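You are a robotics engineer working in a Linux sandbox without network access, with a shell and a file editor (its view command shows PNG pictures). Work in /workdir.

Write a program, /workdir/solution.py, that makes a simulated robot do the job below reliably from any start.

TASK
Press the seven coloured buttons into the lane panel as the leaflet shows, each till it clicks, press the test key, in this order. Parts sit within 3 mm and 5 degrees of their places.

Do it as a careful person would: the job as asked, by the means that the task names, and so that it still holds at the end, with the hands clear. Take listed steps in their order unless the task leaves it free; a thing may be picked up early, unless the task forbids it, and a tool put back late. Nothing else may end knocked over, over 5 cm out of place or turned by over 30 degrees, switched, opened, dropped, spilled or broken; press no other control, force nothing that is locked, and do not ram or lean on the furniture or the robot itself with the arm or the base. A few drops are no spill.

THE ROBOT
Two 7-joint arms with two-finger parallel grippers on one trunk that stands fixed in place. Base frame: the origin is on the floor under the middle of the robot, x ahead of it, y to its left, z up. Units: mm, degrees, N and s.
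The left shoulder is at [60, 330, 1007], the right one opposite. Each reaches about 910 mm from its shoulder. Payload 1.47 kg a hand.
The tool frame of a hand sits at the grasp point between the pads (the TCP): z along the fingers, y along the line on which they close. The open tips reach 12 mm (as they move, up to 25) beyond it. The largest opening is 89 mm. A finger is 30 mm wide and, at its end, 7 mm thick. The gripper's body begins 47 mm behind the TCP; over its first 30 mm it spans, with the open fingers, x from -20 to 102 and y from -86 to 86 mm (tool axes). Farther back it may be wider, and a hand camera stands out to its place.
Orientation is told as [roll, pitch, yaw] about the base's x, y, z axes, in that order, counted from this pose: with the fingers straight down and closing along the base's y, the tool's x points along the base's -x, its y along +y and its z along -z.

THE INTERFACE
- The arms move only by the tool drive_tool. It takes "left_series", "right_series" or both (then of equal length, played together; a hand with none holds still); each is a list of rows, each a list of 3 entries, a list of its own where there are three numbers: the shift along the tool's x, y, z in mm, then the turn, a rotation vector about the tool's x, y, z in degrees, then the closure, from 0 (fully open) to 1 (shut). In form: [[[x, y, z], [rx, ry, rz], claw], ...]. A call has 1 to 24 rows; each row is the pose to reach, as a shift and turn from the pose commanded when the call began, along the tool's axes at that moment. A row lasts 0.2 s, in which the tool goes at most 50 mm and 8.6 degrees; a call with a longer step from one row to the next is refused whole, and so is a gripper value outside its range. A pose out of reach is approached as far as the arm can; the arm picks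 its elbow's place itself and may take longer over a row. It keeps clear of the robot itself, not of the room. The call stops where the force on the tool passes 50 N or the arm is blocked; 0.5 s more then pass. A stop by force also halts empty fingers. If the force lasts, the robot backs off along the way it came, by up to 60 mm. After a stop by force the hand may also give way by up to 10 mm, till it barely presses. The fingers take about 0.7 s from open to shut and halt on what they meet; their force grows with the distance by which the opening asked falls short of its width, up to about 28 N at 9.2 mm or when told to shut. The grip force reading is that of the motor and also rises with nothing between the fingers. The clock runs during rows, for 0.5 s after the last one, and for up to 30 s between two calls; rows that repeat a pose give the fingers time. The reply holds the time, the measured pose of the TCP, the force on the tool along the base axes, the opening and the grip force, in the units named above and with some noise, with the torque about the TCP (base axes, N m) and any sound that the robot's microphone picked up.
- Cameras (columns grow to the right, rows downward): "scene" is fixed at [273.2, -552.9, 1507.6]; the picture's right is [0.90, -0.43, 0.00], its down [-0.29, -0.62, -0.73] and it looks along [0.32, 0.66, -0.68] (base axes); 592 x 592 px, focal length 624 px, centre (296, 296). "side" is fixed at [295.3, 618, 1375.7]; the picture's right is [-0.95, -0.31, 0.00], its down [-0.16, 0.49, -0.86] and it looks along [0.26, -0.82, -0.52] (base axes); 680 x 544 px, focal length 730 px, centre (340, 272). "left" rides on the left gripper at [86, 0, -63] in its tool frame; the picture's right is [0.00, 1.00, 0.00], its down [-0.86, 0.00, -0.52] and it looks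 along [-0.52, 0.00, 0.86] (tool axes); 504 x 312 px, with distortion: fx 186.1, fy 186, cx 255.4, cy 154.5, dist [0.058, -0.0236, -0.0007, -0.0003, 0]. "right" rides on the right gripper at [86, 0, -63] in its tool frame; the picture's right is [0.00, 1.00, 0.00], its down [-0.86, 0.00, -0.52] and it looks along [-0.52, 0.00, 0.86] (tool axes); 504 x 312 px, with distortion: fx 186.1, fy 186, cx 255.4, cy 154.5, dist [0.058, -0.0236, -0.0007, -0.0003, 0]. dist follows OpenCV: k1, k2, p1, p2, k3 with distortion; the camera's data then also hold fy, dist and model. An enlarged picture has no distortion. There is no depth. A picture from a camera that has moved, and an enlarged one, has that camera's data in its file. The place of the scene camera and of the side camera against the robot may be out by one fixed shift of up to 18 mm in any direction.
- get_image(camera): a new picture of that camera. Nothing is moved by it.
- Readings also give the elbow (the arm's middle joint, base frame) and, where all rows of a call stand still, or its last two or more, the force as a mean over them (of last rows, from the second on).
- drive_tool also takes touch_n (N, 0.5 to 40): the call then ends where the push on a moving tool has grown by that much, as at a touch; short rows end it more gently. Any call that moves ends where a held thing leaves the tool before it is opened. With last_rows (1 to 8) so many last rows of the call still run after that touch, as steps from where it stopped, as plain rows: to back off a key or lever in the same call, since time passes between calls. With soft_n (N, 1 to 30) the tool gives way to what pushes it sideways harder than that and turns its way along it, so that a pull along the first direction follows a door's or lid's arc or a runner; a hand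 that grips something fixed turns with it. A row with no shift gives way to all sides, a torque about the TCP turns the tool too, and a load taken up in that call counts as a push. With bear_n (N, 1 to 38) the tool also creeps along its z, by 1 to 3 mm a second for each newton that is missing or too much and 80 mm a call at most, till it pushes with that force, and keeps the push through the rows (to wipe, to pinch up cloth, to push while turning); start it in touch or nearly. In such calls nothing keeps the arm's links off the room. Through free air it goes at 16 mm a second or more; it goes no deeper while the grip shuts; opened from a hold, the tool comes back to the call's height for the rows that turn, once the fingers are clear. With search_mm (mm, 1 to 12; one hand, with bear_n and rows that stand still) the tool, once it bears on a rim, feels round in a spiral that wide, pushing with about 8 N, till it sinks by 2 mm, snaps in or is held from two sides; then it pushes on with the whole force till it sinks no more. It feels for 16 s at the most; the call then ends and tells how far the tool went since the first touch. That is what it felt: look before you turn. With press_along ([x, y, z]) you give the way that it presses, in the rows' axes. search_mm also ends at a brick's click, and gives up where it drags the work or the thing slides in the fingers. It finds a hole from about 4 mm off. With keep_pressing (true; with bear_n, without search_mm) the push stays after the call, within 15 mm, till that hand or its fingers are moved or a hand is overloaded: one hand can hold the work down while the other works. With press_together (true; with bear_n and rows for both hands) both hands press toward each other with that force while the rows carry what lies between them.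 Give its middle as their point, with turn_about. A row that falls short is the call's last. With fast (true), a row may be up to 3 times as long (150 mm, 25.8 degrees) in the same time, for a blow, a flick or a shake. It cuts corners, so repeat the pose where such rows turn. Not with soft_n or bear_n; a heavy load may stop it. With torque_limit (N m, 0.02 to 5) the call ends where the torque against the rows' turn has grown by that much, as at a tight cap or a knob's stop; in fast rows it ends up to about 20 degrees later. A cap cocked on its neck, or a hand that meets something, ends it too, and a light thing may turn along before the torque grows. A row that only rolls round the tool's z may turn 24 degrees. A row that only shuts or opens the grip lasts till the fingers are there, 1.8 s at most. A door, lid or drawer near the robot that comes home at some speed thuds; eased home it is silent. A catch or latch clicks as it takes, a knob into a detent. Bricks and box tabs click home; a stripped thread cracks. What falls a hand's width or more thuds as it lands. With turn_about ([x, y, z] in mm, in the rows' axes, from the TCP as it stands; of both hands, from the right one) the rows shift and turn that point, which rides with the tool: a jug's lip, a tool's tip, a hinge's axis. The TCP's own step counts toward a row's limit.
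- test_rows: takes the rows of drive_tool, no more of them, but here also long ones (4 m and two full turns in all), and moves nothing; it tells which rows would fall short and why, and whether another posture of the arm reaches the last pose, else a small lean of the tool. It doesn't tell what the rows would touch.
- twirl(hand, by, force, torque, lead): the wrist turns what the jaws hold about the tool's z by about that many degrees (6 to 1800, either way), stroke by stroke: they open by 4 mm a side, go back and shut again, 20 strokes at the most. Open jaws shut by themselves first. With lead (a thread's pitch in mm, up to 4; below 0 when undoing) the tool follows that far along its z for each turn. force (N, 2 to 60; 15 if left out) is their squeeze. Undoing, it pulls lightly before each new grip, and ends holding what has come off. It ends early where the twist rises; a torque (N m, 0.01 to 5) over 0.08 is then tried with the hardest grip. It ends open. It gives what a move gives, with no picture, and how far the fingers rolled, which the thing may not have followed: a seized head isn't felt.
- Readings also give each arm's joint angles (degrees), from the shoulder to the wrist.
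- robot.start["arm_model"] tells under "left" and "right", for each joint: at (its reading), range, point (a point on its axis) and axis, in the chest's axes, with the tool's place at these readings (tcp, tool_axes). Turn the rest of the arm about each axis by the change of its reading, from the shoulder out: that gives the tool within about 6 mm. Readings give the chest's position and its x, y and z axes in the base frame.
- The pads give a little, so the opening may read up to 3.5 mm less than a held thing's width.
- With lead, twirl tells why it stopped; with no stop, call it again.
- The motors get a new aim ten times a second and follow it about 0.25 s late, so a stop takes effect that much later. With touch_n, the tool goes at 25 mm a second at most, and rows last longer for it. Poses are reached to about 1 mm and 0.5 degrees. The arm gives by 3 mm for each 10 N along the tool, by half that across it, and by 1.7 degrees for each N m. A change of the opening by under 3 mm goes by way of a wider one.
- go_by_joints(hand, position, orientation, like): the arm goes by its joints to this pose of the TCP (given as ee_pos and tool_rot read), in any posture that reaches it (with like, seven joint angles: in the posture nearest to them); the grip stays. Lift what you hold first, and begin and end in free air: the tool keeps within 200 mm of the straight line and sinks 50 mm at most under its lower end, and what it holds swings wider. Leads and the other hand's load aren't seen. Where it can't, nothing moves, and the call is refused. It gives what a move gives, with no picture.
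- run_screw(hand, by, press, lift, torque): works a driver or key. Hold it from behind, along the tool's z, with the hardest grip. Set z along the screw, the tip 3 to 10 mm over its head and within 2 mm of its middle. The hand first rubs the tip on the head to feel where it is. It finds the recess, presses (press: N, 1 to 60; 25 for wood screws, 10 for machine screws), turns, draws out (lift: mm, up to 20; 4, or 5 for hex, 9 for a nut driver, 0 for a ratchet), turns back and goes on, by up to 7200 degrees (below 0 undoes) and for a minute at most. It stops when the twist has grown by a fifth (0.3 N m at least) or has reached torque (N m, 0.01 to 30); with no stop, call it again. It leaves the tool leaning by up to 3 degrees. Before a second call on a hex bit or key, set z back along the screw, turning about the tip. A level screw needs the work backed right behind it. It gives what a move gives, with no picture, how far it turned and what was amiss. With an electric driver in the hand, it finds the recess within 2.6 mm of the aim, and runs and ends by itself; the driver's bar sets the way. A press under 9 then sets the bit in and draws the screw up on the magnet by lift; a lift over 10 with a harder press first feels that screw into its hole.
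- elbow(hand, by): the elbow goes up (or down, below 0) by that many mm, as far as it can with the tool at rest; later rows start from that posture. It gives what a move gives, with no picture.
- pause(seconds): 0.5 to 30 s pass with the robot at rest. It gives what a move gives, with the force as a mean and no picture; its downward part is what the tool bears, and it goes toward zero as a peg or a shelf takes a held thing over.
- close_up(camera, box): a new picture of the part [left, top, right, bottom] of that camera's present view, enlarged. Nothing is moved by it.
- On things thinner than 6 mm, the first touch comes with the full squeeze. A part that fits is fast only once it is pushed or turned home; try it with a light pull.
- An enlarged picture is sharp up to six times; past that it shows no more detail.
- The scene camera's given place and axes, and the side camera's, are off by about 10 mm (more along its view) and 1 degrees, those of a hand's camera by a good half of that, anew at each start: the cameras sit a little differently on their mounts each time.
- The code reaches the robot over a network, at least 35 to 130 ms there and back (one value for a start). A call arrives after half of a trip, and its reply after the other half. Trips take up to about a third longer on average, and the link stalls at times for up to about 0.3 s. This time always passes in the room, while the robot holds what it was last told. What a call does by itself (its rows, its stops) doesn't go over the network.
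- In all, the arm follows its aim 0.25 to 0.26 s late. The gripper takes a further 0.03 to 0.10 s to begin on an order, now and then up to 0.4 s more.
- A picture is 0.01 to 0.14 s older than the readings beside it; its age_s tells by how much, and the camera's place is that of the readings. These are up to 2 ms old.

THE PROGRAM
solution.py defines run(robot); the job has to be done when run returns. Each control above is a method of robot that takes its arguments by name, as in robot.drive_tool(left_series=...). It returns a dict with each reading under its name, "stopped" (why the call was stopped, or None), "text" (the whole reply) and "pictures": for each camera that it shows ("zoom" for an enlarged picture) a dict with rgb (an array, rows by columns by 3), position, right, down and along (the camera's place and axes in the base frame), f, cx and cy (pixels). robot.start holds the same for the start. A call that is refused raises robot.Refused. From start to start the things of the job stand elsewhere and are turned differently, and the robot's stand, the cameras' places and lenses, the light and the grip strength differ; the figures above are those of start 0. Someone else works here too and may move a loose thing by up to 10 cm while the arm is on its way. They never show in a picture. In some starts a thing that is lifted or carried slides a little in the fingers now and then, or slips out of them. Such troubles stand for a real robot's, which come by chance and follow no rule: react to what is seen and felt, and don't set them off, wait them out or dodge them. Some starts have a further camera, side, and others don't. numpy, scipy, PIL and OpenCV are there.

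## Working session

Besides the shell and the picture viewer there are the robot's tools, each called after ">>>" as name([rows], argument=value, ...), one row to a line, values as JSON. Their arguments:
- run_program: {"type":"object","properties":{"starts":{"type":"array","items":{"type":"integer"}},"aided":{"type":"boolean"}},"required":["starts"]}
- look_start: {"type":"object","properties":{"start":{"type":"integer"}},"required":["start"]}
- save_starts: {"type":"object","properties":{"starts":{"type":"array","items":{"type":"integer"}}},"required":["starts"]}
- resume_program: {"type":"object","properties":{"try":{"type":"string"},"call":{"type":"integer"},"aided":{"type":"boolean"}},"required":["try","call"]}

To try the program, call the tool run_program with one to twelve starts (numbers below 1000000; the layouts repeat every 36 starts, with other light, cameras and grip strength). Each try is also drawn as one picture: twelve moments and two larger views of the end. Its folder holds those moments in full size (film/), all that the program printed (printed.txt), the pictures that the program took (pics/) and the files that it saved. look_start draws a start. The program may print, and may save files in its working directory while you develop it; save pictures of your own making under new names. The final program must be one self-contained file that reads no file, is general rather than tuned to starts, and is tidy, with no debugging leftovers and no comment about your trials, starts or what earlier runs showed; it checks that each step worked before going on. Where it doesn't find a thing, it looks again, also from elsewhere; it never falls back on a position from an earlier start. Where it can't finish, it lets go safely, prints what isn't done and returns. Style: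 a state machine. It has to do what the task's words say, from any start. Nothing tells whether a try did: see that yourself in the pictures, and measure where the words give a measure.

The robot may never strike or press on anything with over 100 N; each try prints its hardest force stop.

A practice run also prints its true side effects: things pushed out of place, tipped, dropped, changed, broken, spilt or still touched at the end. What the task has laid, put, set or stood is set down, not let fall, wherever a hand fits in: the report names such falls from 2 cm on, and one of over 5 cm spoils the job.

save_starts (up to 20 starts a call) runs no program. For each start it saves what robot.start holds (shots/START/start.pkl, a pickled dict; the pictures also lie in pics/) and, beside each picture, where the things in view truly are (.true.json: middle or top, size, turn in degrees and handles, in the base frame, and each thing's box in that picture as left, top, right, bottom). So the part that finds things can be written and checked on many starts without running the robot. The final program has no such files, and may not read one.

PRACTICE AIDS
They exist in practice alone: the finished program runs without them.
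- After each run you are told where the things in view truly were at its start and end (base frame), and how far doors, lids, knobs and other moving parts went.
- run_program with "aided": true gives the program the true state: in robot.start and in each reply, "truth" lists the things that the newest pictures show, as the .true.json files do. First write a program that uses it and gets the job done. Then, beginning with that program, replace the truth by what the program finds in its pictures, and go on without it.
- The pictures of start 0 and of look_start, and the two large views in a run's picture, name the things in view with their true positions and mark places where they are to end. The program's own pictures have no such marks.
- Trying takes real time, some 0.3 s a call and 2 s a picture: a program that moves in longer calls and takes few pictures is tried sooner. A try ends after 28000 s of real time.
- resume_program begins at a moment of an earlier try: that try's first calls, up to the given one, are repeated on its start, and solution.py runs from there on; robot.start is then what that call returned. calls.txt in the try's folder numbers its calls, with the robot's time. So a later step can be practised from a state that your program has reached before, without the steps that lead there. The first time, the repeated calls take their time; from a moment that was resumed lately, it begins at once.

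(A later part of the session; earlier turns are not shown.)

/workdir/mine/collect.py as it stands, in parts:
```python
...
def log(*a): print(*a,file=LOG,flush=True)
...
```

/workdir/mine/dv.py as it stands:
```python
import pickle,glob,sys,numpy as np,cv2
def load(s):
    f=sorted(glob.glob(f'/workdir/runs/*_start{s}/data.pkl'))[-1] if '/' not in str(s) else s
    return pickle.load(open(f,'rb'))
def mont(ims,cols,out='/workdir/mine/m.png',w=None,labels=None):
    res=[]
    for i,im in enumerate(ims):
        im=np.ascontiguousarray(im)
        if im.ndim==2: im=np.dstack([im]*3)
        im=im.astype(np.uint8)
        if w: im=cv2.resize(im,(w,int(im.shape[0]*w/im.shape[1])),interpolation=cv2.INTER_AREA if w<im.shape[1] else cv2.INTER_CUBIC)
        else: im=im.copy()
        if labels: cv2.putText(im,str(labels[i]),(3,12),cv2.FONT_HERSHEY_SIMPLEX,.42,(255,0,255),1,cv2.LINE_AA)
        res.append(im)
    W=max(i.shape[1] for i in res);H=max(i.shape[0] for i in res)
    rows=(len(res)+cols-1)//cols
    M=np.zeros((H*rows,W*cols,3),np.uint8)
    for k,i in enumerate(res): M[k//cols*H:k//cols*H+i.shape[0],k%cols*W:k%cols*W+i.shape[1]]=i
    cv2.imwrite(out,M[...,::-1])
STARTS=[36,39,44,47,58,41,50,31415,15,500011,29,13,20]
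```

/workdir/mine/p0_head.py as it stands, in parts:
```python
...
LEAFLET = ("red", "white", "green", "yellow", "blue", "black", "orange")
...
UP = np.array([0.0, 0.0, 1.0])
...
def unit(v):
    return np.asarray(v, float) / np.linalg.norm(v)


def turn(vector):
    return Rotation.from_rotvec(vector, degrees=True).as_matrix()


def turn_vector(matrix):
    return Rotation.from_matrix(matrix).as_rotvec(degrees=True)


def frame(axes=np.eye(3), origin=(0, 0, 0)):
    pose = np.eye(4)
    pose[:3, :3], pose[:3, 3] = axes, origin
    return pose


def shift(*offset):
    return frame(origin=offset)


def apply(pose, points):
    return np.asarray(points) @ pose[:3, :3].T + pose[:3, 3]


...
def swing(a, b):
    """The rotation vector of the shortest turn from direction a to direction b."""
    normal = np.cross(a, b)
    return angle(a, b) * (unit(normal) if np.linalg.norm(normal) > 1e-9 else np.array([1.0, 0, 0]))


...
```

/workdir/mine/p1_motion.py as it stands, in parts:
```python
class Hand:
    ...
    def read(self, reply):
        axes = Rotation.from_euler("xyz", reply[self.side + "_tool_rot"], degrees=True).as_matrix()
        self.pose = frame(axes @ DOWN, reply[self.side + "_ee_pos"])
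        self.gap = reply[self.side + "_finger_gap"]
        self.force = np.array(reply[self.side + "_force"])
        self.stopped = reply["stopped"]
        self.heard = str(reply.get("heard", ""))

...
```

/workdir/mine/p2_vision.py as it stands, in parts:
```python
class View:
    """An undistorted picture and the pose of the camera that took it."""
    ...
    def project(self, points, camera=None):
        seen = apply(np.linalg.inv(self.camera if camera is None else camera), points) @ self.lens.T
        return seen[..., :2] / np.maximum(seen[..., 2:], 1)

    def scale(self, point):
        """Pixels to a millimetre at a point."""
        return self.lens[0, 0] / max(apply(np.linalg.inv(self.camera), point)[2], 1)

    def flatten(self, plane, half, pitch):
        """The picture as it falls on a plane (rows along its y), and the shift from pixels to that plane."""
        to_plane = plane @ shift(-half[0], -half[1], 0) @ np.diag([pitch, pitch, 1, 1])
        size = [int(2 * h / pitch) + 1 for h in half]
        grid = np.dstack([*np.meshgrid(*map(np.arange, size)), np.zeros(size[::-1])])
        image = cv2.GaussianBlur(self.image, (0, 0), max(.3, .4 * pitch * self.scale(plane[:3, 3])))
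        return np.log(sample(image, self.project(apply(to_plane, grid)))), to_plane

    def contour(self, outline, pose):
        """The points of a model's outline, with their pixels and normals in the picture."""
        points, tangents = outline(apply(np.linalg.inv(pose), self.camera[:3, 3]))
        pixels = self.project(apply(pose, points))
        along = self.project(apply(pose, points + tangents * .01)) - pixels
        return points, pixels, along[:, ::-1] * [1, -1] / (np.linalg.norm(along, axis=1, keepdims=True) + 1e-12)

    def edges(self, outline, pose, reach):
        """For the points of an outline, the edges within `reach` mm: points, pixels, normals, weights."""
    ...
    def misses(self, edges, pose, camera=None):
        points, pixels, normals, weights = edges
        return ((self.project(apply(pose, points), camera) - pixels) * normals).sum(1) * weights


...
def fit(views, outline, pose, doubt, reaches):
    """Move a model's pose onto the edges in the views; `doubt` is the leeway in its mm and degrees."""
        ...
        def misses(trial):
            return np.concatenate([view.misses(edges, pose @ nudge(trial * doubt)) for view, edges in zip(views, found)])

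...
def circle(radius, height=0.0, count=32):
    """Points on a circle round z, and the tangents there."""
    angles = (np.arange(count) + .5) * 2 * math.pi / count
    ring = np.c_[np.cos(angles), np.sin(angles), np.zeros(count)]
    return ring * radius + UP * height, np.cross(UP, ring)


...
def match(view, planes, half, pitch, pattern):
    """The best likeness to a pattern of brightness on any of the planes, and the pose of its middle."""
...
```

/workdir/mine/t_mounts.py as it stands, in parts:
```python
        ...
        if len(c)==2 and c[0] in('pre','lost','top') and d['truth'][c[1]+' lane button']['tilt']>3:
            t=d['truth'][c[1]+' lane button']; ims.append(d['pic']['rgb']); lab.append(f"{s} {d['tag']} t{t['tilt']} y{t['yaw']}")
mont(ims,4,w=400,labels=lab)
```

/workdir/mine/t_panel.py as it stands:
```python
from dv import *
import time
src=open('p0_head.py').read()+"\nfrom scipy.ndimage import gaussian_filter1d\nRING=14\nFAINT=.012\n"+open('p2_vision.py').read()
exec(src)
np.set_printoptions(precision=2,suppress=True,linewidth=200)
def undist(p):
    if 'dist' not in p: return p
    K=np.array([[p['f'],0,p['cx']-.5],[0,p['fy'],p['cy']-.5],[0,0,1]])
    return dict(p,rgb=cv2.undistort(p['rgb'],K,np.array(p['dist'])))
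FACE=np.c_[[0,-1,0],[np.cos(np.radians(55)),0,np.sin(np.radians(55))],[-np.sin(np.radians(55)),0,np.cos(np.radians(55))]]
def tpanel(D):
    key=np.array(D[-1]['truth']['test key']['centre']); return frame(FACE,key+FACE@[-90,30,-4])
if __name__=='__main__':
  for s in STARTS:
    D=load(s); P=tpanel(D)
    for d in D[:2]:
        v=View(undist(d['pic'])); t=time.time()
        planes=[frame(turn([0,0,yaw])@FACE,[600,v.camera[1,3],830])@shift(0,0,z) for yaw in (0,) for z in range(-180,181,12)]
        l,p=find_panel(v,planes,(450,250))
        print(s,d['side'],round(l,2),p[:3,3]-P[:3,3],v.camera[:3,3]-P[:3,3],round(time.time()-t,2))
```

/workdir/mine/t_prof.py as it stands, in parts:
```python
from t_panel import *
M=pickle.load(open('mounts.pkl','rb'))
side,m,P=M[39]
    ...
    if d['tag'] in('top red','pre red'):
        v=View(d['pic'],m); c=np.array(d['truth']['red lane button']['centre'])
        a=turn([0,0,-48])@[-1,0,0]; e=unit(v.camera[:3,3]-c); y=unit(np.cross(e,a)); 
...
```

View /workdir/mine/m.png

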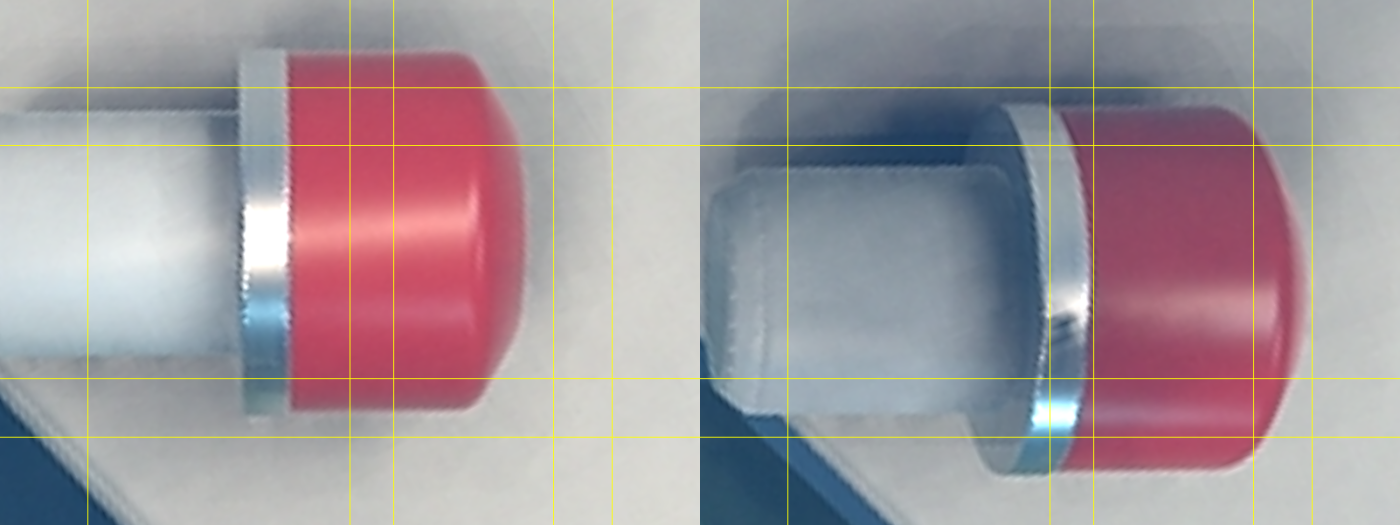

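```bash
cd /workdir/mine; cat >> p2_vision.py <<'E'


def button_outline(eye):
    """The silhouette and the ring's edges of a button, as seen from an eye in its own frame."""
    ring, round_ring = circle(1, count=48)
    radii, heights = PROFILE.T
    outward, upward = np.diff(heights), -np.diff(radii)
    lever = outward * radii[1:] - upward * (eye[2] - heights[1:])
    facing = outward[:, None] * (ring @ eye) > lever[:, None]
    shown = (facing[1:] != facing[:-1]) | (facing[1:] & (np.abs(heights[1:-1, None] - 1.5) < 2))
    points = [(ring * radii[1:-1, None, None] + UP * heights[1:-1, None, None])[shown]]
    tangents = [round_ring[shown.nonzero()[1]]]
    for band in np.flatnonzero(np.abs(lever) < outward * math.hypot(*eye[:2])):
        for side in (1, -1):
            azimuth = math.atan2(eye[1], eye[0]) + side * math.acos(lever[band] / outward[band] / math.hypot(*eye[:2]))
            a, b = PROFILE[band:band + 2] @ [[math.cos(azimuth), math.sin(azimuth), 0], UP]
            count = round(np.linalg.norm(b - a) / 1.4)
            points.append(a + (np.arange(count)[:, None] + .5) / count * (b - a))
            tangents.append(np.tile(unit(b - a), (count, 1)))
    points, tangents = np.vstack(points), np.vstack(tangents)
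    rays = points[:, None] + np.geomspace(.5, 36, 20)[:, None] * (eye - points)[:, None] / np.linalg.norm(eye)
    hidden = (np.hypot(rays[..., 0], rays[..., 1]) < np.interp(rays[..., 2], heights, radii, 0, 0) - .4).any(1)
    return points[~hidden], tangents[~hidden]
E
python3 - <<'E'
s=open('t_panel.py').read()
s=s.replace('RING=14\\nFAINT=.012\\n','RING=14.3\\nFAINT=.012\\nPROFILE=np.array([(0,-18),(6.3,-18),(8,-15.5),(8,-.01),(12,0),(12,3),(11.7,14.5),(8.5,16.3),(4.5,17.5),(0,18)])\\n')
open('t_panel.py','w').write(s)
E
cat > t_but.py <<'E'
from t_panel import *
M=pickle.load(open('mounts.pkl','rb'))
def draw(v,outline,pose,col=(255,255,0),im=None):
    im=(v.image-12).astype(np.uint8).copy() if im is None else im
    for u in v.contour(outline,pose)[1]:
        if np.abs(u).max()<3000: cv2.circle(im,tuple(np.round(u*16).astype(int).tolist()),16,col,-1,cv2.LINE_AA,4)
    return im
if __name__=='__main__':
  E=[];ims=[];lab=[];C=[]
  for s,(side,m,P) in M.items():
    for d in load(s):
        c=d['tag'].split()
        if d['side']!=side: continue
        if c[0] in('pre','top','held','seated'):
            t=d['truth'][c[1]+' lane button']; v=View(d['pic'],m)
            if t['tilt'] not in(0,55): continue
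            T=frame(FACE if t['tilt']==55 else np.eye(3),t['centre'])
            p=fit([v],button_outline,T,np.array([3,3,3,2,2,.01]),(2,1.2,.7,.5))
            e=v.edges(button_outline,p,.5); ms=v.misses(e,p)/e[3]/v.scale(p[:3,3])
            E.append((c[0],c[1],(np.linalg.inv(T)@p)[:3,3],turn_vector(T[:3,:3].T@p[:3,:3]),e[0],ms,e[3]))
            if s in(39,41) and c[1] in('white','black','yellow'): ims.append(draw(v,button_outline,p)[:,96:408]); lab.append(f"{s} {d['tag']}")
  for k in('top','pre','held','seated'):
    for col in(('red','green','yellow','blue','orange'),('white',),('black',)):
        a=np.array([np.r_[e[2],e[3][:2]] for e in E if e[0]==k and e[1] in col]); print(k,col[0],len(a),'med',np.median(a,0),'sd',a.std(0),'max',np.abs(a).max(0))
  mont(ims[:18],6,w=266,labels=lab)
E
python3 t_but.py
```

```text
top red 38 med [-0.03  0.35 -0.93 -0.04 -0.03] sd [0.64 0.71 0.71 0.31 0.36] max [1.24 1.47 3.03 1.09 1.37]
top white 8 med [ 0.36  0.12 -2.09  0.03 -0.13] sd [0.47 0.49 0.5  0.13 0.53] max [1.05 0.95 2.62 0.31 1.49]
top black 8 med [ 0.1   0.33 -1.24  0.02 -0.04] sd [0.58 0.49 0.38 0.21 0.28] max [1.21 0.9  1.47 0.46 0.67]
pre red 35 med [-0.64 -0.03 -1.39  0.02 -1.21] sd [0.53 0.87 0.57 1.66 2.24] max [1.58 1.71 2.63 5.07 5.13]
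pre white 6 med [ 0.03  0.03 -0.52  0.29  0.04] sd [0.32 0.4  0.31 0.85 2.11] max [0.8  0.8  0.77 2.34 4.01]
pre black 8 med [-0.94  0.51 -1.79 -0.23 -1.17] sd [0.46 0.56 0.74 0.63 2.13] max [1.44 1.2  3.3  1.43 3.97]
held red 33 med [-0.22 -0.07 -0.78  1.05  0.23] sd [0.53 0.81 1.24 0.42 0.95] max [1.16 2.42 2.62 1.55 2.3 ]
held white 6 med [ 0.07  0.25 -0.78  0.84 -0.23] sd [0.25 1.33 1.81 2.4  1.49] max [0.62 3.61 3.55 6.   2.87]
held black 6 med [-0.81 -0.38 -0.62  1.54 -0.39] sd [0.36 0.93 1.12 1.21 1.61] max [1.16 2.1  2.03 4.78 3.8 ]
seated red 31 med [-0.22 -0.68 -0.69 -3.88 -0.38] sd [0.76 0.61 1.26 1.68 0.99] max [1.53 2.48 4.42 7.53 2.08]
seated white 7 med [-0.44 -0.35 -1.04 -4.97 -0.52] sd [0.59 0.28 0.4  1.71 1.22] max [1.21 1.05 1.4  6.32 1.82]
seated black 7 med [-0.3  -2.11 -2.86 -2.1  -1.09] sd [0.85 1.   1.49 1.08 0.92] max [1.37 2.9  4.03 4.48 2.09]
```

View /workdir/mine/m.png

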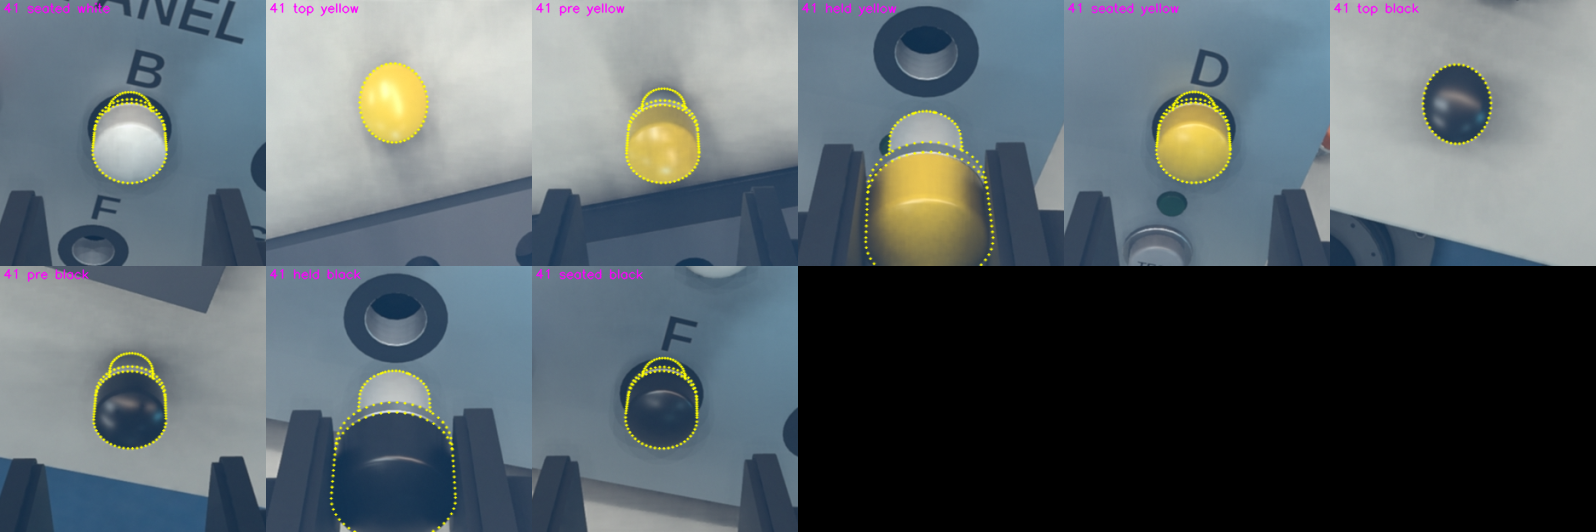

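```bash
cd /workdir/mine; cat > t_prof2.py <<'E'
from t_but import *
import t_panel
def prof(x): # rs, tipz, ring r, ring bottom, ring top, cap r, corner z, top
    rs,cz,rr,rb,rt,rc,zc,zt=x; h=zt-zc
    return np.array([(0,-18),(rs-1.7,-18),(rs,cz),(rs,rb-.01),(rr,rb),(rr,rt),(rc,rt+.01),(rc,zc),(rc*.73,zt-h*.5),(rc*.38,zt-h*.135),(0,zt)])
x0=np.array([8,-15.5,12,0,3,11.6,14.5,18.])
items=[]
for s,(side,m,P) in M.items():
    for d in load(s):
        c=d['tag'].split()
        if d['side']==side and c[0] in('pre','top','held') and c[1] not in('white',):
            t=d['truth'][c[1]+' lane button']
            if t['tilt'] in(0,55): items.append((c[0],View(d['pic'],m),frame(FACE if t['tilt']==55 else np.eye(3),t['centre'])))
for it in range(3):
    t_panel.PROFILE=prof(x0); R={}
    for k,v,T in items:
        p=fit([v],button_outline,T,np.array([3,3,.02,.02,.02,.01]),(2,1,.6))
        pts,px,n,w=v.edges(button_outline,p,.7)
        u=v.project(apply(p,pts)); miss=((px-u)*n).sum(1)
        rad=pts*[1,1,0]; rad/=np.linalg.norm(rad,axis=1,keepdims=True)
        dr=((v.project(apply(p,pts+rad*.1))-u)*n).sum(1)*10; dz=((v.project(apply(p,pts+UP*.1))-u)*n).sum(1)*10
        for q,a,b,c,ww in zip(pts,dr,dz,miss,w):
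            z=q[2]; key='stem' if -15.4<z<-.1 else 'cap' if 3.3<z<x0[6]-.1 else round(z,1)
            R.setdefault(key,[]).append((a*ww,b*ww,c*ww))
    for key,r in sorted(R.items(),key=lambda kv:str(kv[0])):
        r=np.array(r)
        if len(r)>60:
            sol=least_squares(lambda x:np.r_[r[:,:2]@x-r[:,2],x*3],[0,0],loss='cauchy'); print(key,len(r),'dr,dz',sol.x)
    break
E
python3 t_prof2.py
```

```text
-15.5 1431 dr,dz [-0.09 -0.45]
-16.1 66 dr,dz [ 0.12 -0.08]
-17.4 66 dr,dz [ 0.11 -0.07]
-18.0 199 dr,dz [1.08 1.39]
0.0 1735 dr,dz [-0.02  0.09]
0.8 161 dr,dz [-0.08  0.  ]
14.5 3567 dr,dz [ 0.02 -0.06]
2.2 164 dr,dz [-0.24  0.  ]
3.0 5724 dr,dz [0.07 0.15]
cap 1198 dr,dz [0.01 0.  ]
stem 442 dr,dz [-0.03  0.  ]
```

```bash
cd /workdir/mine; sed -i 's/(6.3,-18),(8,-15.5),(8,-.01),(12,0),(12,3),(11.7,14.5),(8.5,16.3),(4.5,17.5)/(6.5,-18),(8,-16),(8,-.01),(12,0),(12,3),(11.6,3.01),(11.6,14.5),(8.5,16.3),(4.4,17.5)/' t_panel.py; python3 t_but.py; cat > t_col.py <<'E'
from t_but import *
import matplotlib
E
cat > t_col.py <<'E'
from t_but import *
S={}
for s,(side,m,P) in M.items():
    D=load(s)
    for d in D:
        c=d['tag'].split()
        if d['side']!=side or c[0] not in('survey','top','pre'): continue
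        v=View(d['pic'],m)
        for col in LEAFLET:
            t=d['truth'].get(col+' lane button')
            if not t or t['tilt']!=0 or (c[0]!='survey' and c[1]!=col): continue
            ctr=np.add(t['centre'],[0,0,10]); u=v.project(ctr[None])[0]
            if not(15<u[0]<490 and 15<u[1]<285) or (c[0]=='survey' and col+' lane button' not in d['seen']): continue
            e=unit(v.camera[:3,3]-ctr); a=turn(swing(UP,e))
            fl,_=v.flatten(frame(a,ctr),(40,40),1)
            r=np.hypot(*(np.indices(fl.shape[:2])-40))
            cap=np.nanmedian(fl[r<8],0); out=fl[r>22]; out=out[np.isfinite(out[:,0])]; L=out.mean(1); tab=np.median(out[L>=np.percentile(L,60)],0)
            S.setdefault((col,c[0]),[]).append(np.r_[cap-tab,tab-tab.mean(),np.exp(tab.mean())])
for k,a in sorted(S.items()):
    a=np.array(a); d=a[:,:3]; L=d.mean(1); ch=np.c_[(d[:,0]-d[:,1])/2**.5,(d[:,0]+d[:,1]-2*d[:,2])/6**.5]
    hue=np.degrees(np.arctan2(ch[:,1],ch[:,0])); sat=np.hypot(*ch.T)
    q=lambda x:np.percentile(x,[0,10,50,90,100])
    print(k,len(a),'L',q(L),'hue',q(hue).round(),'sat',q(sat))
a=np.vstack(list(S.values())); print(a[:,3:].min(0),a[:,3:].max(0))
E
python3 t_col.py
```

```text
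top red 38 med [ 0.12  0.15  0.85 -0.32 -0.21] sd [0.81 0.78 0.7  1.12 1.33] max [1.71 1.59 1.71 3.36 2.62]
top white 8 med [ 0.48 -0.1  -0.42 -0.33 -0.6 ] sd [0.54 0.52 0.53 1.49 0.82] max [1.12 0.84 1.15 2.87 2.13]
top black 8 med [-0.04  0.62  0.52  0.06  0.28] sd [0.65 0.5  0.37 0.87 1.48] max [1.21 0.79 1.24 1.93 2.68]
pre red 35 med [-0.04  0.16 -0.1  -0.04 -0.19] sd [0.62 0.59 0.5  1.49 1.82] max [1.19 1.15 1.1  3.83 3.95]
pre white 6 med [ 0.7  -0.23  0.43  0.29  0.57] sd [0.4  0.49 0.28 0.69 1.96] max [1.13 0.8  1.1  1.23 4.85]
pre black 8 med [ 0.02  0.6  -0.46 -0.31 -1.35] sd [0.52 0.46 0.53 0.54 1.92] max [0.87 0.92 1.2  1.17 3.45]
held red 33 med [-0.06  0.29 -0.16 -0.22  0.24] sd [0.53 0.67 1.14 0.34 1.02] max [1.34 2.53 3.34 1.06 2.72]
held white 6 med [-0.07 -0.   -1.11 -0.41  0.15] sd [0.29 0.78 1.69 2.09 1.54] max [0.58 1.61 2.7  5.03 3.38]
held black 6 med [-0.69  0.29 -0.1   0.15 -0.07] sd [0.21 0.45 0.59 0.19 0.9 ] max [0.93 1.38 1.1  0.46 1.88]
seated red 31 med [-0.45  0.37  0.84 -4.97 -0.69] sd [0.57 0.46 1.08 1.88 1.2 ] max [1.1  1.24 1.93 8.81 2.49]
seated white 7 med [-0.43  0.77  0.87 -6.25 -0.45] sd [0.42 0.12 0.51 2.44 1.42] max [0.86 0.86 1.5  7.57 2.15]
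seated black 7 med [-0.3  -1.15 -0.96 -4.14 -0.59] sd [0.58 0.63 1.13 1.44 0.85] max [1.06 1.99 2.78 6.02 1.88]
('black', 'pre') 8 L [-0.96 -0.94 -0.85 -0.77 -0.75] hue [-122. -122. -120. -118. -118.] sat [0.24 0.26 0.31 0.41 0.43]
('black', 'survey') 16 L [-0.8  -0.75 -0.73 -0.68 -0.68] hue [-122. -121. -117. -114. -112.] sat [0.15 0.19 0.23 0.28 0.29]
('black', 'top') 8 L [-0.77 -0.77 -0.74 -0.7  -0.65] hue [-119. -118. -114. -111. -107.] sat [0.13 0.18 0.22 0.24 0.25]
('blue', 'pre') 6 L [-0.65 -0.63 -0.58 -0.47 -0.46] hue [-122. -121. -120. -119. -119.] sat [0.58 0.6  0.63 0.66 0.67]
('blue', 'survey') 13 L [-0.51 -0.49 -0.45 -0.43 -0.43] hue [-119. -118. -117. -116. -115.] sat [0.52 0.54 0.58 0.6  0.64]
('blue', 'top') 8 L [-0.54 -0.51 -0.47 -0.44 -0.44] hue [-120. -120. -117. -116. -115.] sat [0.54 0.56 0.59 0.64 0.66]
('green', 'pre') 7 L [-0.75 -0.72 -0.69 -0.64 -0.62] hue [-177. -174. -162. -155. -153.] sat [0.36 0.37 0.42 0.45 0.47]
('green', 'survey') 15 L [-0.57 -0.55 -0.54 -0.48 -0.46] hue [-179. -177. -171.  174.  179.] sat [0.32 0.33 0.35 0.38 0.41]
('green', 'top') 8 L [-0.59 -0.55 -0.51 -0.49 -0.48] hue [-178. -175. -169.  175.  177.] sat [0.33 0.33 0.35 0.37 0.39]
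('orange', 'pre') 6 L [-0.47 -0.45 -0.35 -0.26 -0.24] hue [45. 45. 46. 49. 49.] sat [0.45 0.45 0.49 0.52 0.52]
('orange', 'survey') 15 L [-0.32 -0.3  -0.22 -0.18 -0.09] hue [47. 48. 49. 53. 55.] sat [0.49 0.5  0.53 0.61 0.64]
('orange', 'top') 6 L [-0.3  -0.28 -0.24 -0.19 -0.18] hue [47. 48. 51. 54. 55.] sat [0.48 0.49 0.56 0.62 0.63]
('red', 'pre') 8 L [-0.7  -0.67 -0.56 -0.49 -0.45] hue [ 7.  8. 11. 14. 16.] sat [0.41 0.44 0.48 0.51 0.52]
('red', 'survey') 11 L [-0.56 -0.54 -0.44 -0.4  -0.4 ] hue [16. 16. 19. 22. 22.] sat [0.51 0.51 0.57 0.63 0.65]
('red', 'top') 8 L [-0.51 -0.48 -0.45 -0.39 -0.36] hue [16. 17. 19. 23. 24.] sat [0.51 0.53 0.57 0.62 0.62]
('white', 'pre') 6 L [-0.03 -0.02  0.14  0.23  0.23] hue [-152. -136. -113.   46.   47.] sat [0.   0.   0.01 0.02 0.03]
('white', 'survey') 13 L [0.17 0.2  0.23 0.26 0.26] hue [-114. -113.  -92.   34.   54.] sat [0.   0.   0.   0.02 0.03]
('white', 'top') 8 L [0.16 0.17 0.22 0.26 0.26] hue [-174. -172. -122.   25.   39.] sat [0.   0.   0.01 0.02 0.02]
('yellow', 'pre') 8 L [-0.37 -0.35 -0.28 -0.14 -0.09] hue [77. 77. 79. 80. 80.] sat [0.39 0.42 0.51 0.59 0.63]
('yellow', 'survey') 13 L [-0.16 -0.13 -0.09 -0.04  0.04] hue [78. 79. 80. 81. 81.] sat [0.53 0.54 0.58 0.65 0.66]
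('yellow', 'top') 8 L [-0.13 -0.13 -0.12 -0.11 -0.1 ] hue [79. 79. 80. 82. 83.] sat [0.54 0.55 0.61 0.63 0.65]
[ -0.06   0.    -0.04 141.26] [  0.03   0.04   0.04 222.52]
```

```bash
cd /workdir/mine; python3 - <<'E'
import numpy as np
for n,(L,s,h) in dict(red=(-.47,.55,17),white=(.22,0,0),green=(-.56,.36,-172),yellow=(-.13,.57,80),blue=(-.48,.6,-118),black=(-.78,.25,-118),orange=(-.26,.53,49)).items():
    a,b=s*np.cos(np.radians(h)),s*np.sin(np.radians(h)); d=L+a*np.array([1,-1,0])/2**.5+b*np.array([1,1,-2])/6**.5
    print(n,d.round(2),np.exp(d).round(2))
E
python3 - <<'E'
from t_but import *
ims=[];lab=[]
for s in(36,47,29,20,15,31415):
    for d in load(s):
        if d['tag']=='wide': ims.append(undist(d['pic'])['rgb']); lab.append(s)
mont(ims[:15],3,w=480,labels=lab)
E
```

```text
red [-0.03 -0.78 -0.6 ] [0.97 0.46 0.55]
white [0.22 0.22 0.22] [1.25 1.25 1.25]
green [-0.83 -0.33 -0.52] [0.43 0.72 0.6 ]
yellow [ 0.17  0.03 -0.59] [1.18 1.03 0.56]
blue [-0.9  -0.5  -0.05] [0.41 0.61 0.95]
black [-0.95 -0.79 -0.6 ] [0.39 0.46 0.55]
orange [ 0.15 -0.34 -0.59] [1.16 0.71 0.56]
```

View /workdir/mine/m.png

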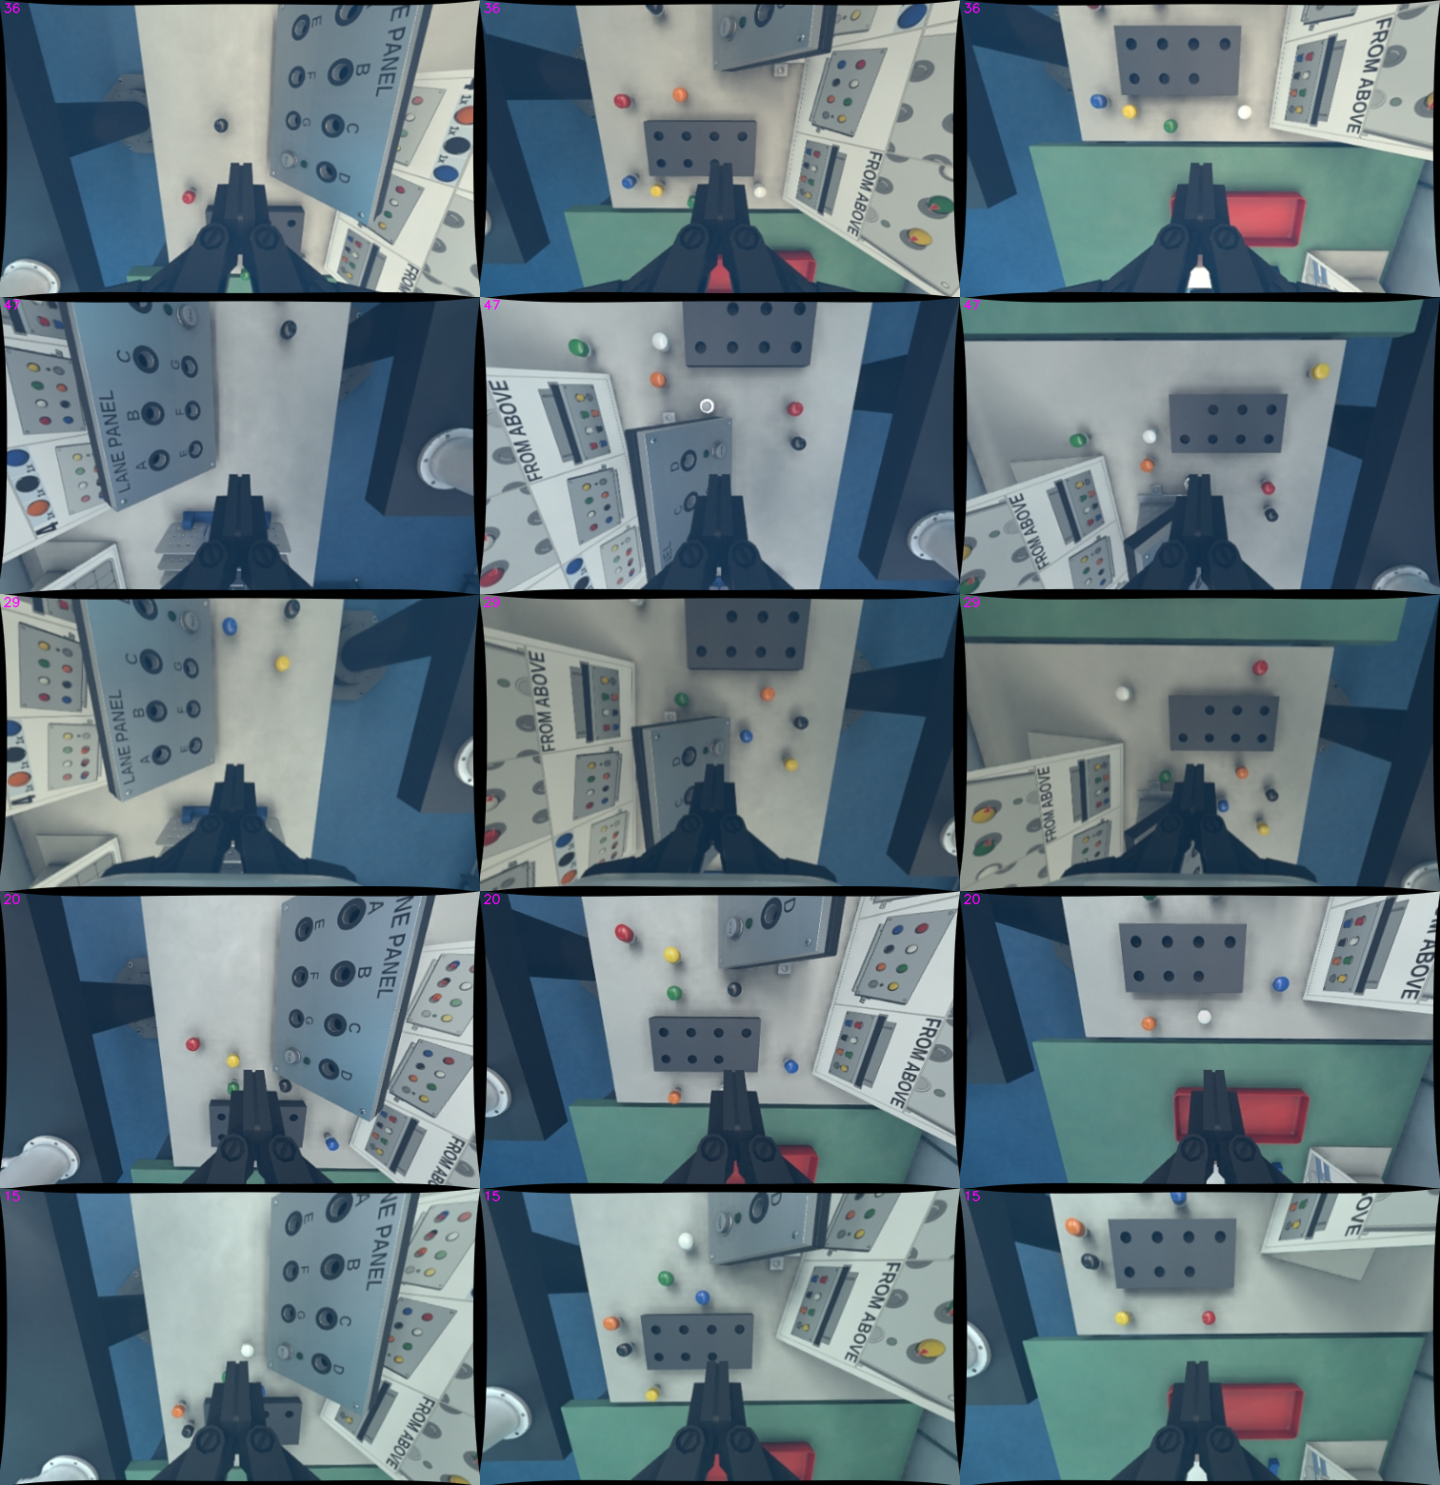

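```bash
cd /workdir/mine; cat > p3_things.py <<'E'


def blur(image, sigma):
    return cv2.GaussianBlur(np.float32(image), (0, 0), sigma)


def find_leaflet(views, site):
    """The pose of the leaflet's board: the leaning plane on which the views' print coincides."""
    def plane(distance, yaw):
        foot = site @ shift(distance, -80, 0) @ frame(turn([0, 0, yaw]))
        return foot @ frame(turn([0, -BOARD_LEAN, 0])) @ shift(BOARD[0], 0, 0)

    def agreement(place, half=(BOARD[0], 240)):
        prints = [view.flatten(plane(*place), half, 4)[0].mean(2) for view in views]
        prints = [np.nan_to_num(np.tanh((blur(grey, .7) - blur(grey, 1.6)) / .03)) for grey in prints]
        return sum(a * b for a, b in itertools.combinations(prints, 2)), sum(np.abs(a * b) for a, b in itertools.combinations(prints, 2))

    def discord(place):
        return -agreement(place)[0].sum()

    rough = min(itertools.product(range(80, 300, 8), range(-20, 21, 5)), key=discord)
    place = minimize(discord, rough, method="Nelder-Mead", options={"xatol": .3, "initial_simplex": np.add(rough, [[0, 0], [4, 0], [0, 2]])}).x
    alike, printed = agreement(place, (BOARD[0], 400))
    return plane(*place), alike, printed


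def find_holder(views, site):
    """The pose of the middle of the dark holder's top, or None."""
    grid = np.abs(np.dstack(np.meshgrid(np.arange(-120, 121, 3), np.arange(-72, 73, 3))))
    pattern = blur((grid > HOLDER[:2]).any(2), 1)
    planes = [site @ shift(-50, -250, 2 * HOLDER[2]) @ frame(turn([0, 0, yaw])) for yaw in range(-90, 90, 4)]
    return max((match(view, planes, (300, 300), 3, pattern) for view in views), key=lambda entry: entry[0])


def table_colour(flat):
    """The log colour of the bright, grey part of a flattened picture."""
    pixels = flat[np.isfinite(flat[..., 0])]
    grey = pixels[np.ptp(pixels, axis=1) <= max(.15, np.percentile(np.ptp(pixels, axis=1), 20))]
    return np.median(grey[grey.mean(1) >= np.percentile(grey.mean(1), 50)], axis=0)


def likeness(tints):
    """For log colours relative to the table's, how like each cap they are (0 to 1, along a new last axis)."""
    off = tints[..., None, :] - np.log(list(TINTS.values()))
    shade = (off @ SHADE)[..., None]
    miss = ((off - shade * SHADE) ** 2).sum(-1) / .13 ** 2 + shade[..., 0] ** 2 / np.where(np.array(LEAFLET) == "white", .2, .4) ** 2
    return np.nan_to_num(np.exp(-miss / 2))
E
python3 - <<'E'
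s=open('t_panel.py').read()
s=s.replace("+open('p2_vision.py').read()","""+'''
BOARD=(148,210,3); BOARD_LEAN=63; HOLDER=(100,52,12)
TINTS=dict(red=(.97,.46,.55),white=(1.25,1.25,1.25),green=(.43,.72,.6),yellow=(1.18,1.03,.56),blue=(.41,.61,.95),black=(.39,.46,.55),orange=(1.16,.71,.56))
SHADE=unit([1.1,1,.85])
'''+open('p2_vision.py').read()+open('p3_things.py').read()""")
open('t_panel.py','w').write(s)
E
cat > t_board.py <<'E'
from t_but import *
def site_of(P):
    right=unit(P[:3,0]*[1,1,0]); return frame(np.c_[np.cross(UP,right),-right,UP],[*P[:2,3],P[2,3]-93.3])
if __name__=='__main__':
  ims=[]
  for s,(side,m,P) in M.items():
    D=load(s); vs=[View(undist(d['pic']),m) for d in D if d['tag']=='wide']; site=site_of(P); t=time.time()
    pl,al,pr=find_leaflet(vs,site); T=D[-1]['truth']['leaflet']
    c=apply(np.linalg.inv(pl),T['centre'])
    print(s,'truth centre in plane',c,'yaw',round(math.degrees(math.atan2(-pl[0,1],pl[1,1]))-90,1),T['yaw'],T['size'],round(time.time()-t,1))
    fl=[np.nan_to_num(np.exp(v.flatten(pl,(148,400),4)[0])) for v in vs]
    im=np.hstack([fl[0],fl[1],fl[2],np.dstack([np.clip(128+al*100,0,255)]*3)]).astype(np.uint8).copy()
    for e in(-210,210): y=int((400+c[1]+e)/4); cv2.line(im,(0,y),(400,y),(255,0,0),1)
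    ims.append(im)
    t=time.time(); l,h=find_holder(vs,site); T=D[8]['truth']['button holder']
    print('    holder',round(l,2),h[:3,3]-T['centre'],round(math.degrees(math.atan2(h[1,0],h[0,0]))),T['yaw'],T['size'],round(time.time()-t,1))
  mont(ims,4,w=400)
E
python3 t_board.py
```

```text
36 truth centre in plane [ 13.85 -89.07 -23.76] yaw -94.7 -93.0 [420.0, 193.0, 265.0] 7.4
    holder 0.86 [-0.53 -4.44 11.58] 2 -90.0 [104.0, 200.0, 24.0] 2.5
39 truth centre in plane [ 14.27 -12.45 -25.15] yaw -77.8 -78.0 [420.0, 193.0, 265.0] 5.5
    holder 0.89 [-1.59 -2.36 11.84] 2 -90.0 [104.0, 200.0, 24.0] 2.2
44 truth centre in plane [ 13.61 -42.61 -24.36] yaw -77.7 -78.0 [420.0, 193.0, 265.0] 7.1
    holder 0.9 [-0.33 -0.61 12.07] 2 -90.0 [104.0, 200.0, 24.0] 1.9
47 truth centre in plane [ 13.72  80.71 -24.39] yaw -84.6 -85.0 [420.0, 193.0, 265.0] 5.3
    holder 0.89 [ 0.51  0.47 11.98] -2 -90.0 [104.0, 200.0, 24.0] 1.9
58 truth centre in plane [ 13.84 -89.5  -24.86] yaw -90.3 -90.0 [420.0, 193.0, 265.0] 6.0
    holder 0.87 [-0.05  0.74 12.09] -2 -90.0 [104.0, 200.0, 24.0] 1.6
41 truth centre in plane [ 14.48 -79.05 -25.48] yaw -91.8 -92.0 [420.0, 193.0, 265.0] 5.7
    holder 0.85 [ 1.36 -3.72 11.8 ] -2 -93.0 [104.0, 200.0, 24.0] 1.7
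50 truth centre in plane [ 13.78  17.8  -24.82] yaw -91.2 -92.0 [420.0, 193.0, 265.0] 5.6
    holder 0.87 [ 1.31 -3.15 12.12] -2 -90.0 [104.0, 200.0, 24.0] 1.8
31415 truth centre in plane [ 13.9   61.75 -24.01] yaw -84.5 -85.0 [420.0, 193.0, 265.0] 5.0
    holder 0.86 [ 2.62 -0.89 11.64] 2 -90.0 [104.0, 200.0, 24.0] 1.7
15 truth centre in plane [ 10.18  21.13 -18.04] yaw -106.1 -104.0 [420.0, 193.0, 265.0] 5.1
    holder 0.81 [ 1.5  -8.15 12.25] 2 -90.0 [104.0, 200.0, 24.0] 1.8
29 truth centre in plane [ 14.31  59.64 -25.34] yaw -95.7 -96.0 [420.0, 193.0, 265.0] 5.3
    holder 0.88 [ 0.36 -2.27 11.89] -2 -90.0 [104.0, 200.0, 24.0] 1.7
13 truth centre in plane [ 13.63  11.01 -24.18] yaw -89.7 -90.0 [420.0, 193.0, 265.0] 5.5
    holder 0.87 [ 0.79 -3.82 11.97] -2 -90.0 [104.0, 200.0, 24.0] 1.8
20 truth centre in plane [ 13.78 -43.33 -24.84] yaw -96.6 -97.0 [420.0, 193.0, 265.0] 7.2
    holder 0.84 [ 1.11 -5.09 12.13] 2 -90.0 [104.0, 200.0, 24.0] 1.7
```

View /workdir/mine/m.png

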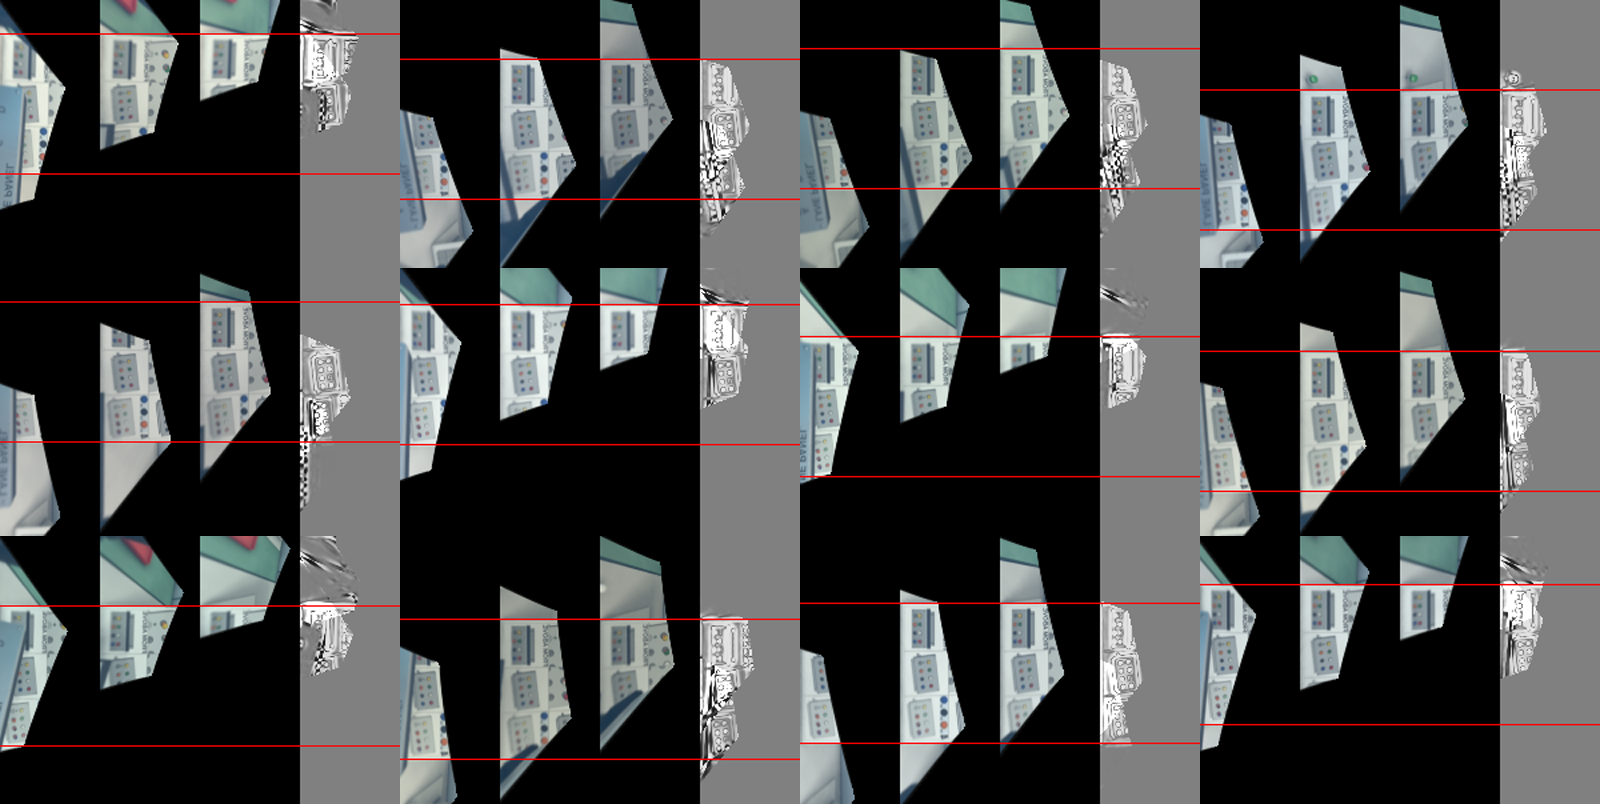

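```bash
cd /workdir/mine; cat >> p3_things.py <<'E'


def spots(view, site):
    """Places on the table where something of a button's size stands out: (strength, place, colour or None)."""
    flat, to_table = view.flatten(site @ shift(10, -140, 22), (330, 440), 2.5)
    tints = flat - table_colour(flat)
    ground = cv2.medianBlur(np.uint8(np.clip(np.nan_to_num(tints), -.35, .35) * 300 + 128), 25) / 300 - 128 / 300
    plain = np.clip(ground.mean(2, keepdims=True), -.3, .3)
    odd = np.nan_to_num(np.tanh(np.linalg.norm(tints - blur(tints, 2), axis=2) / .06))
    maps = np.dstack([likeness(tints - plain), odd])
    radius = np.hypot(*(np.indices((19, 19)) - 9)) * 2.5
    core, rim = radius < 11, (radius > 16) & (radius < 23)
    strength = cv2.filter2D(maps, -1, core / core.sum() - 1.5 * rim / rim.sum())
    peaks = np.argwhere((strength == cv2.dilate(strength, np.ones((11, 11)))) & (strength > .15))
    return sorted(((strength[row, column, kind], apply(to_table, [column, row, 0]), (*LEAFLET, None)[kind])
                   for row, column, kind in peaks), key=lambda spot: -spot[0])
E
cat > t_spot.py <<'E'
from t_board import *
ims=[]
for s,(side,m,P) in M.items():
    D=load(s); site=site_of(P); best={c:[] for c in LEAFLET}; nf=[]
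    for d in D:
        if d['tag']!='wide': continue
        v=View(undist(d['pic']),m); t=time.time(); sp=spots(v,site); t=time.time()-t
        tr={c:np.add(d['truth'][c+' lane button']['centre'],[0,0,4]) for c in LEAFLET}
        im=(v.image-12).astype(np.uint8).copy(); n=0
        for st,p,c in sp:
            near=[k for k in LEAFLET if np.linalg.norm(tr[k]-p)<20]
            if near: best[near[0]].append(f"{(c or '*')[:3]}{st:.1f}")
            else:
                n+=1; u=v.project(p[None])[0].astype(int); cv2.putText(im,f"{(c or '*')[:3]}{int(st*10)}",tuple(u.tolist()),0,.35,(255,0,255),1,cv2.LINE_AA)
        nf.append(n); ims.append(im)
    print(s,nf,round(t,2),' | '.join(c+' '+' '.join(sorted(b,key=lambda x:-float(x[-3:]))[:4]) for c,b in best.items()))
mont(ims[:9],3)
E
python3 t_spot.py
```

```text
36 [129, 103, 76] 0.26 red red0.7 red0.5 *0.2 *0.2 | white whi0.8 whi0.6 whi0.4 *0.3 | green whi0.6 gre0.6 gre0.2 gre0.2 | yellow yel0.6 yel0.5 | blue blu0.6 blu0.6 *0.2 *0.2 | black bla0.7 bla0.5 *0.2 | orange ora0.8 *0.2
39 [102, 131, 100] 0.21 red whi0.5 red0.4 *0.2 | white whi0.8 whi0.7 whi0.7 *0.5 | green gre0.5 gre0.5 *0.2 gre0.2 | yellow yel0.6 yel0.5 yel0.2 *0.2 | blue blu0.6 | black bla0.5 bla0.5 *0.3 *0.2 | orange ora0.6 *0.2 *0.2
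44 [79, 124, 114] 0.26 red red0.5 *0.2 | white whi0.8 whi0.7 *0.3 *0.3 | green gre0.7 gre0.7 gre0.7 *0.2 | yellow yel0.7 *0.2 | blue blu0.7 blu0.7 *0.2 | black bla0.6 bla0.5 *0.2 *0.2 | orange ora0.7 ora0.7 ora0.6 whi0.4
47 [124, 147, 106] 0.26 red red0.6 red0.6 *0.2 | white whi0.7 whi0.5 *0.2 *0.2 | green gre0.5 gre0.4 *0.2 *0.2 | yellow yel0.7 | blue whi0.6 bla0.2 whi0.2 | black bla0.7 bla0.7 bla0.7 *0.3 | orange ora0.7 ora0.6 *0.2 *0.2
58 [84, 141, 119] 0.37 red whi0.4 *0.2 *0.2 bla0.2 | white whi0.8 *0.2 | green gre0.6 *0.2 | yellow yel0.4 yel0.4 | blue blu0.6 blu0.6 *0.2 | black bla0.4 bla0.4 | orange ora0.3 ora0.3 *0.2
41 [129, 105, 63] 0.27 red red0.5 red0.2 *0.2 | white whi0.7 whi0.5 whi0.5 | green gre0.6 gre0.4 | yellow yel0.7 *0.2 yel0.2 | blue blu0.6 blu0.6 blu0.6 | black bla0.6 bla0.5 bla0.3 *0.2 | orange ora0.7 ora0.5 *0.3 *0.3
50 [145, 106, 67] 0.25 red red0.4 red0.4 | white whi0.8 whi0.7 whi0.7 *0.3 | green gre0.7 gre0.7 gre0.7 *0.2 | yellow yel0.8 yel0.7 yel0.7 | blue blu0.7 blu0.7 *0.2 | black bla0.7 | orange ora0.8 ora0.7
31415 [105, 132, 100] 0.31 red red0.6 | white whi0.8 whi0.7 *0.3 *0.2 | green gre0.7 gre0.7 gre0.6 *0.2 | yellow yel0.7 yel0.6 *0.2 *0.2 | blue blu0.6 *0.2 | black bla0.7 bla0.6 *0.2 *0.2 | orange ora0.6 ora0.4 *0.2
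15 [124, 118, 73] 0.26 red red0.6 bla0.2 *0.2 | white whi0.8 whi0.6 *0.3 *0.3 | green gre0.7 bla0.3 *0.2 | yellow yel0.7 yel0.6 *0.2 | blue blu0.6 blu0.5 blu0.2 | black bla0.7 bla0.6 bla0.5 *0.2 | orange ora0.7 ora0.7 ora0.7
29 [110, 119, 94] 0.24 red red0.5 *0.2 *0.2 | white whi0.8 *0.2 *0.2 | green gre0.5 gre0.4 *0.2 *0.2 | yellow yel0.7 yel0.6 yel0.6 *0.2 | blue blu0.7 blu0.6 blu0.5 *0.2 | black bla0.7 bla0.7 bla0.6 *0.6 | orange ora0.6 ora0.6 *0.2
13 [99, 114, 101] 0.3 red red0.7 red0.6 *0.2 *0.2 | white whi0.8 *0.2 | green gre0.7 gre0.6 whi0.5 *0.2 | yellow yel0.4 *0.2 yel0.2 bla0.2 | blue blu0.6 blu0.6 | black bla0.5 bla0.5 *0.2 *0.2 | orange ora0.7 ora0.7 *0.3 *0.2
20 [147, 125, 90] 0.28 red red0.7 red0.6 *0.2 *0.2 | white whi0.7 *0.2 | green gre0.6 gre0.5 bla0.2 | yellow yel0.8 yel0.7 *0.2 | blue blu0.7 blu0.7 blu0.7 *0.2 | black bla0.7 bla0.6 *0.2 *0.2 | orange ora0.7 ora0.6
```

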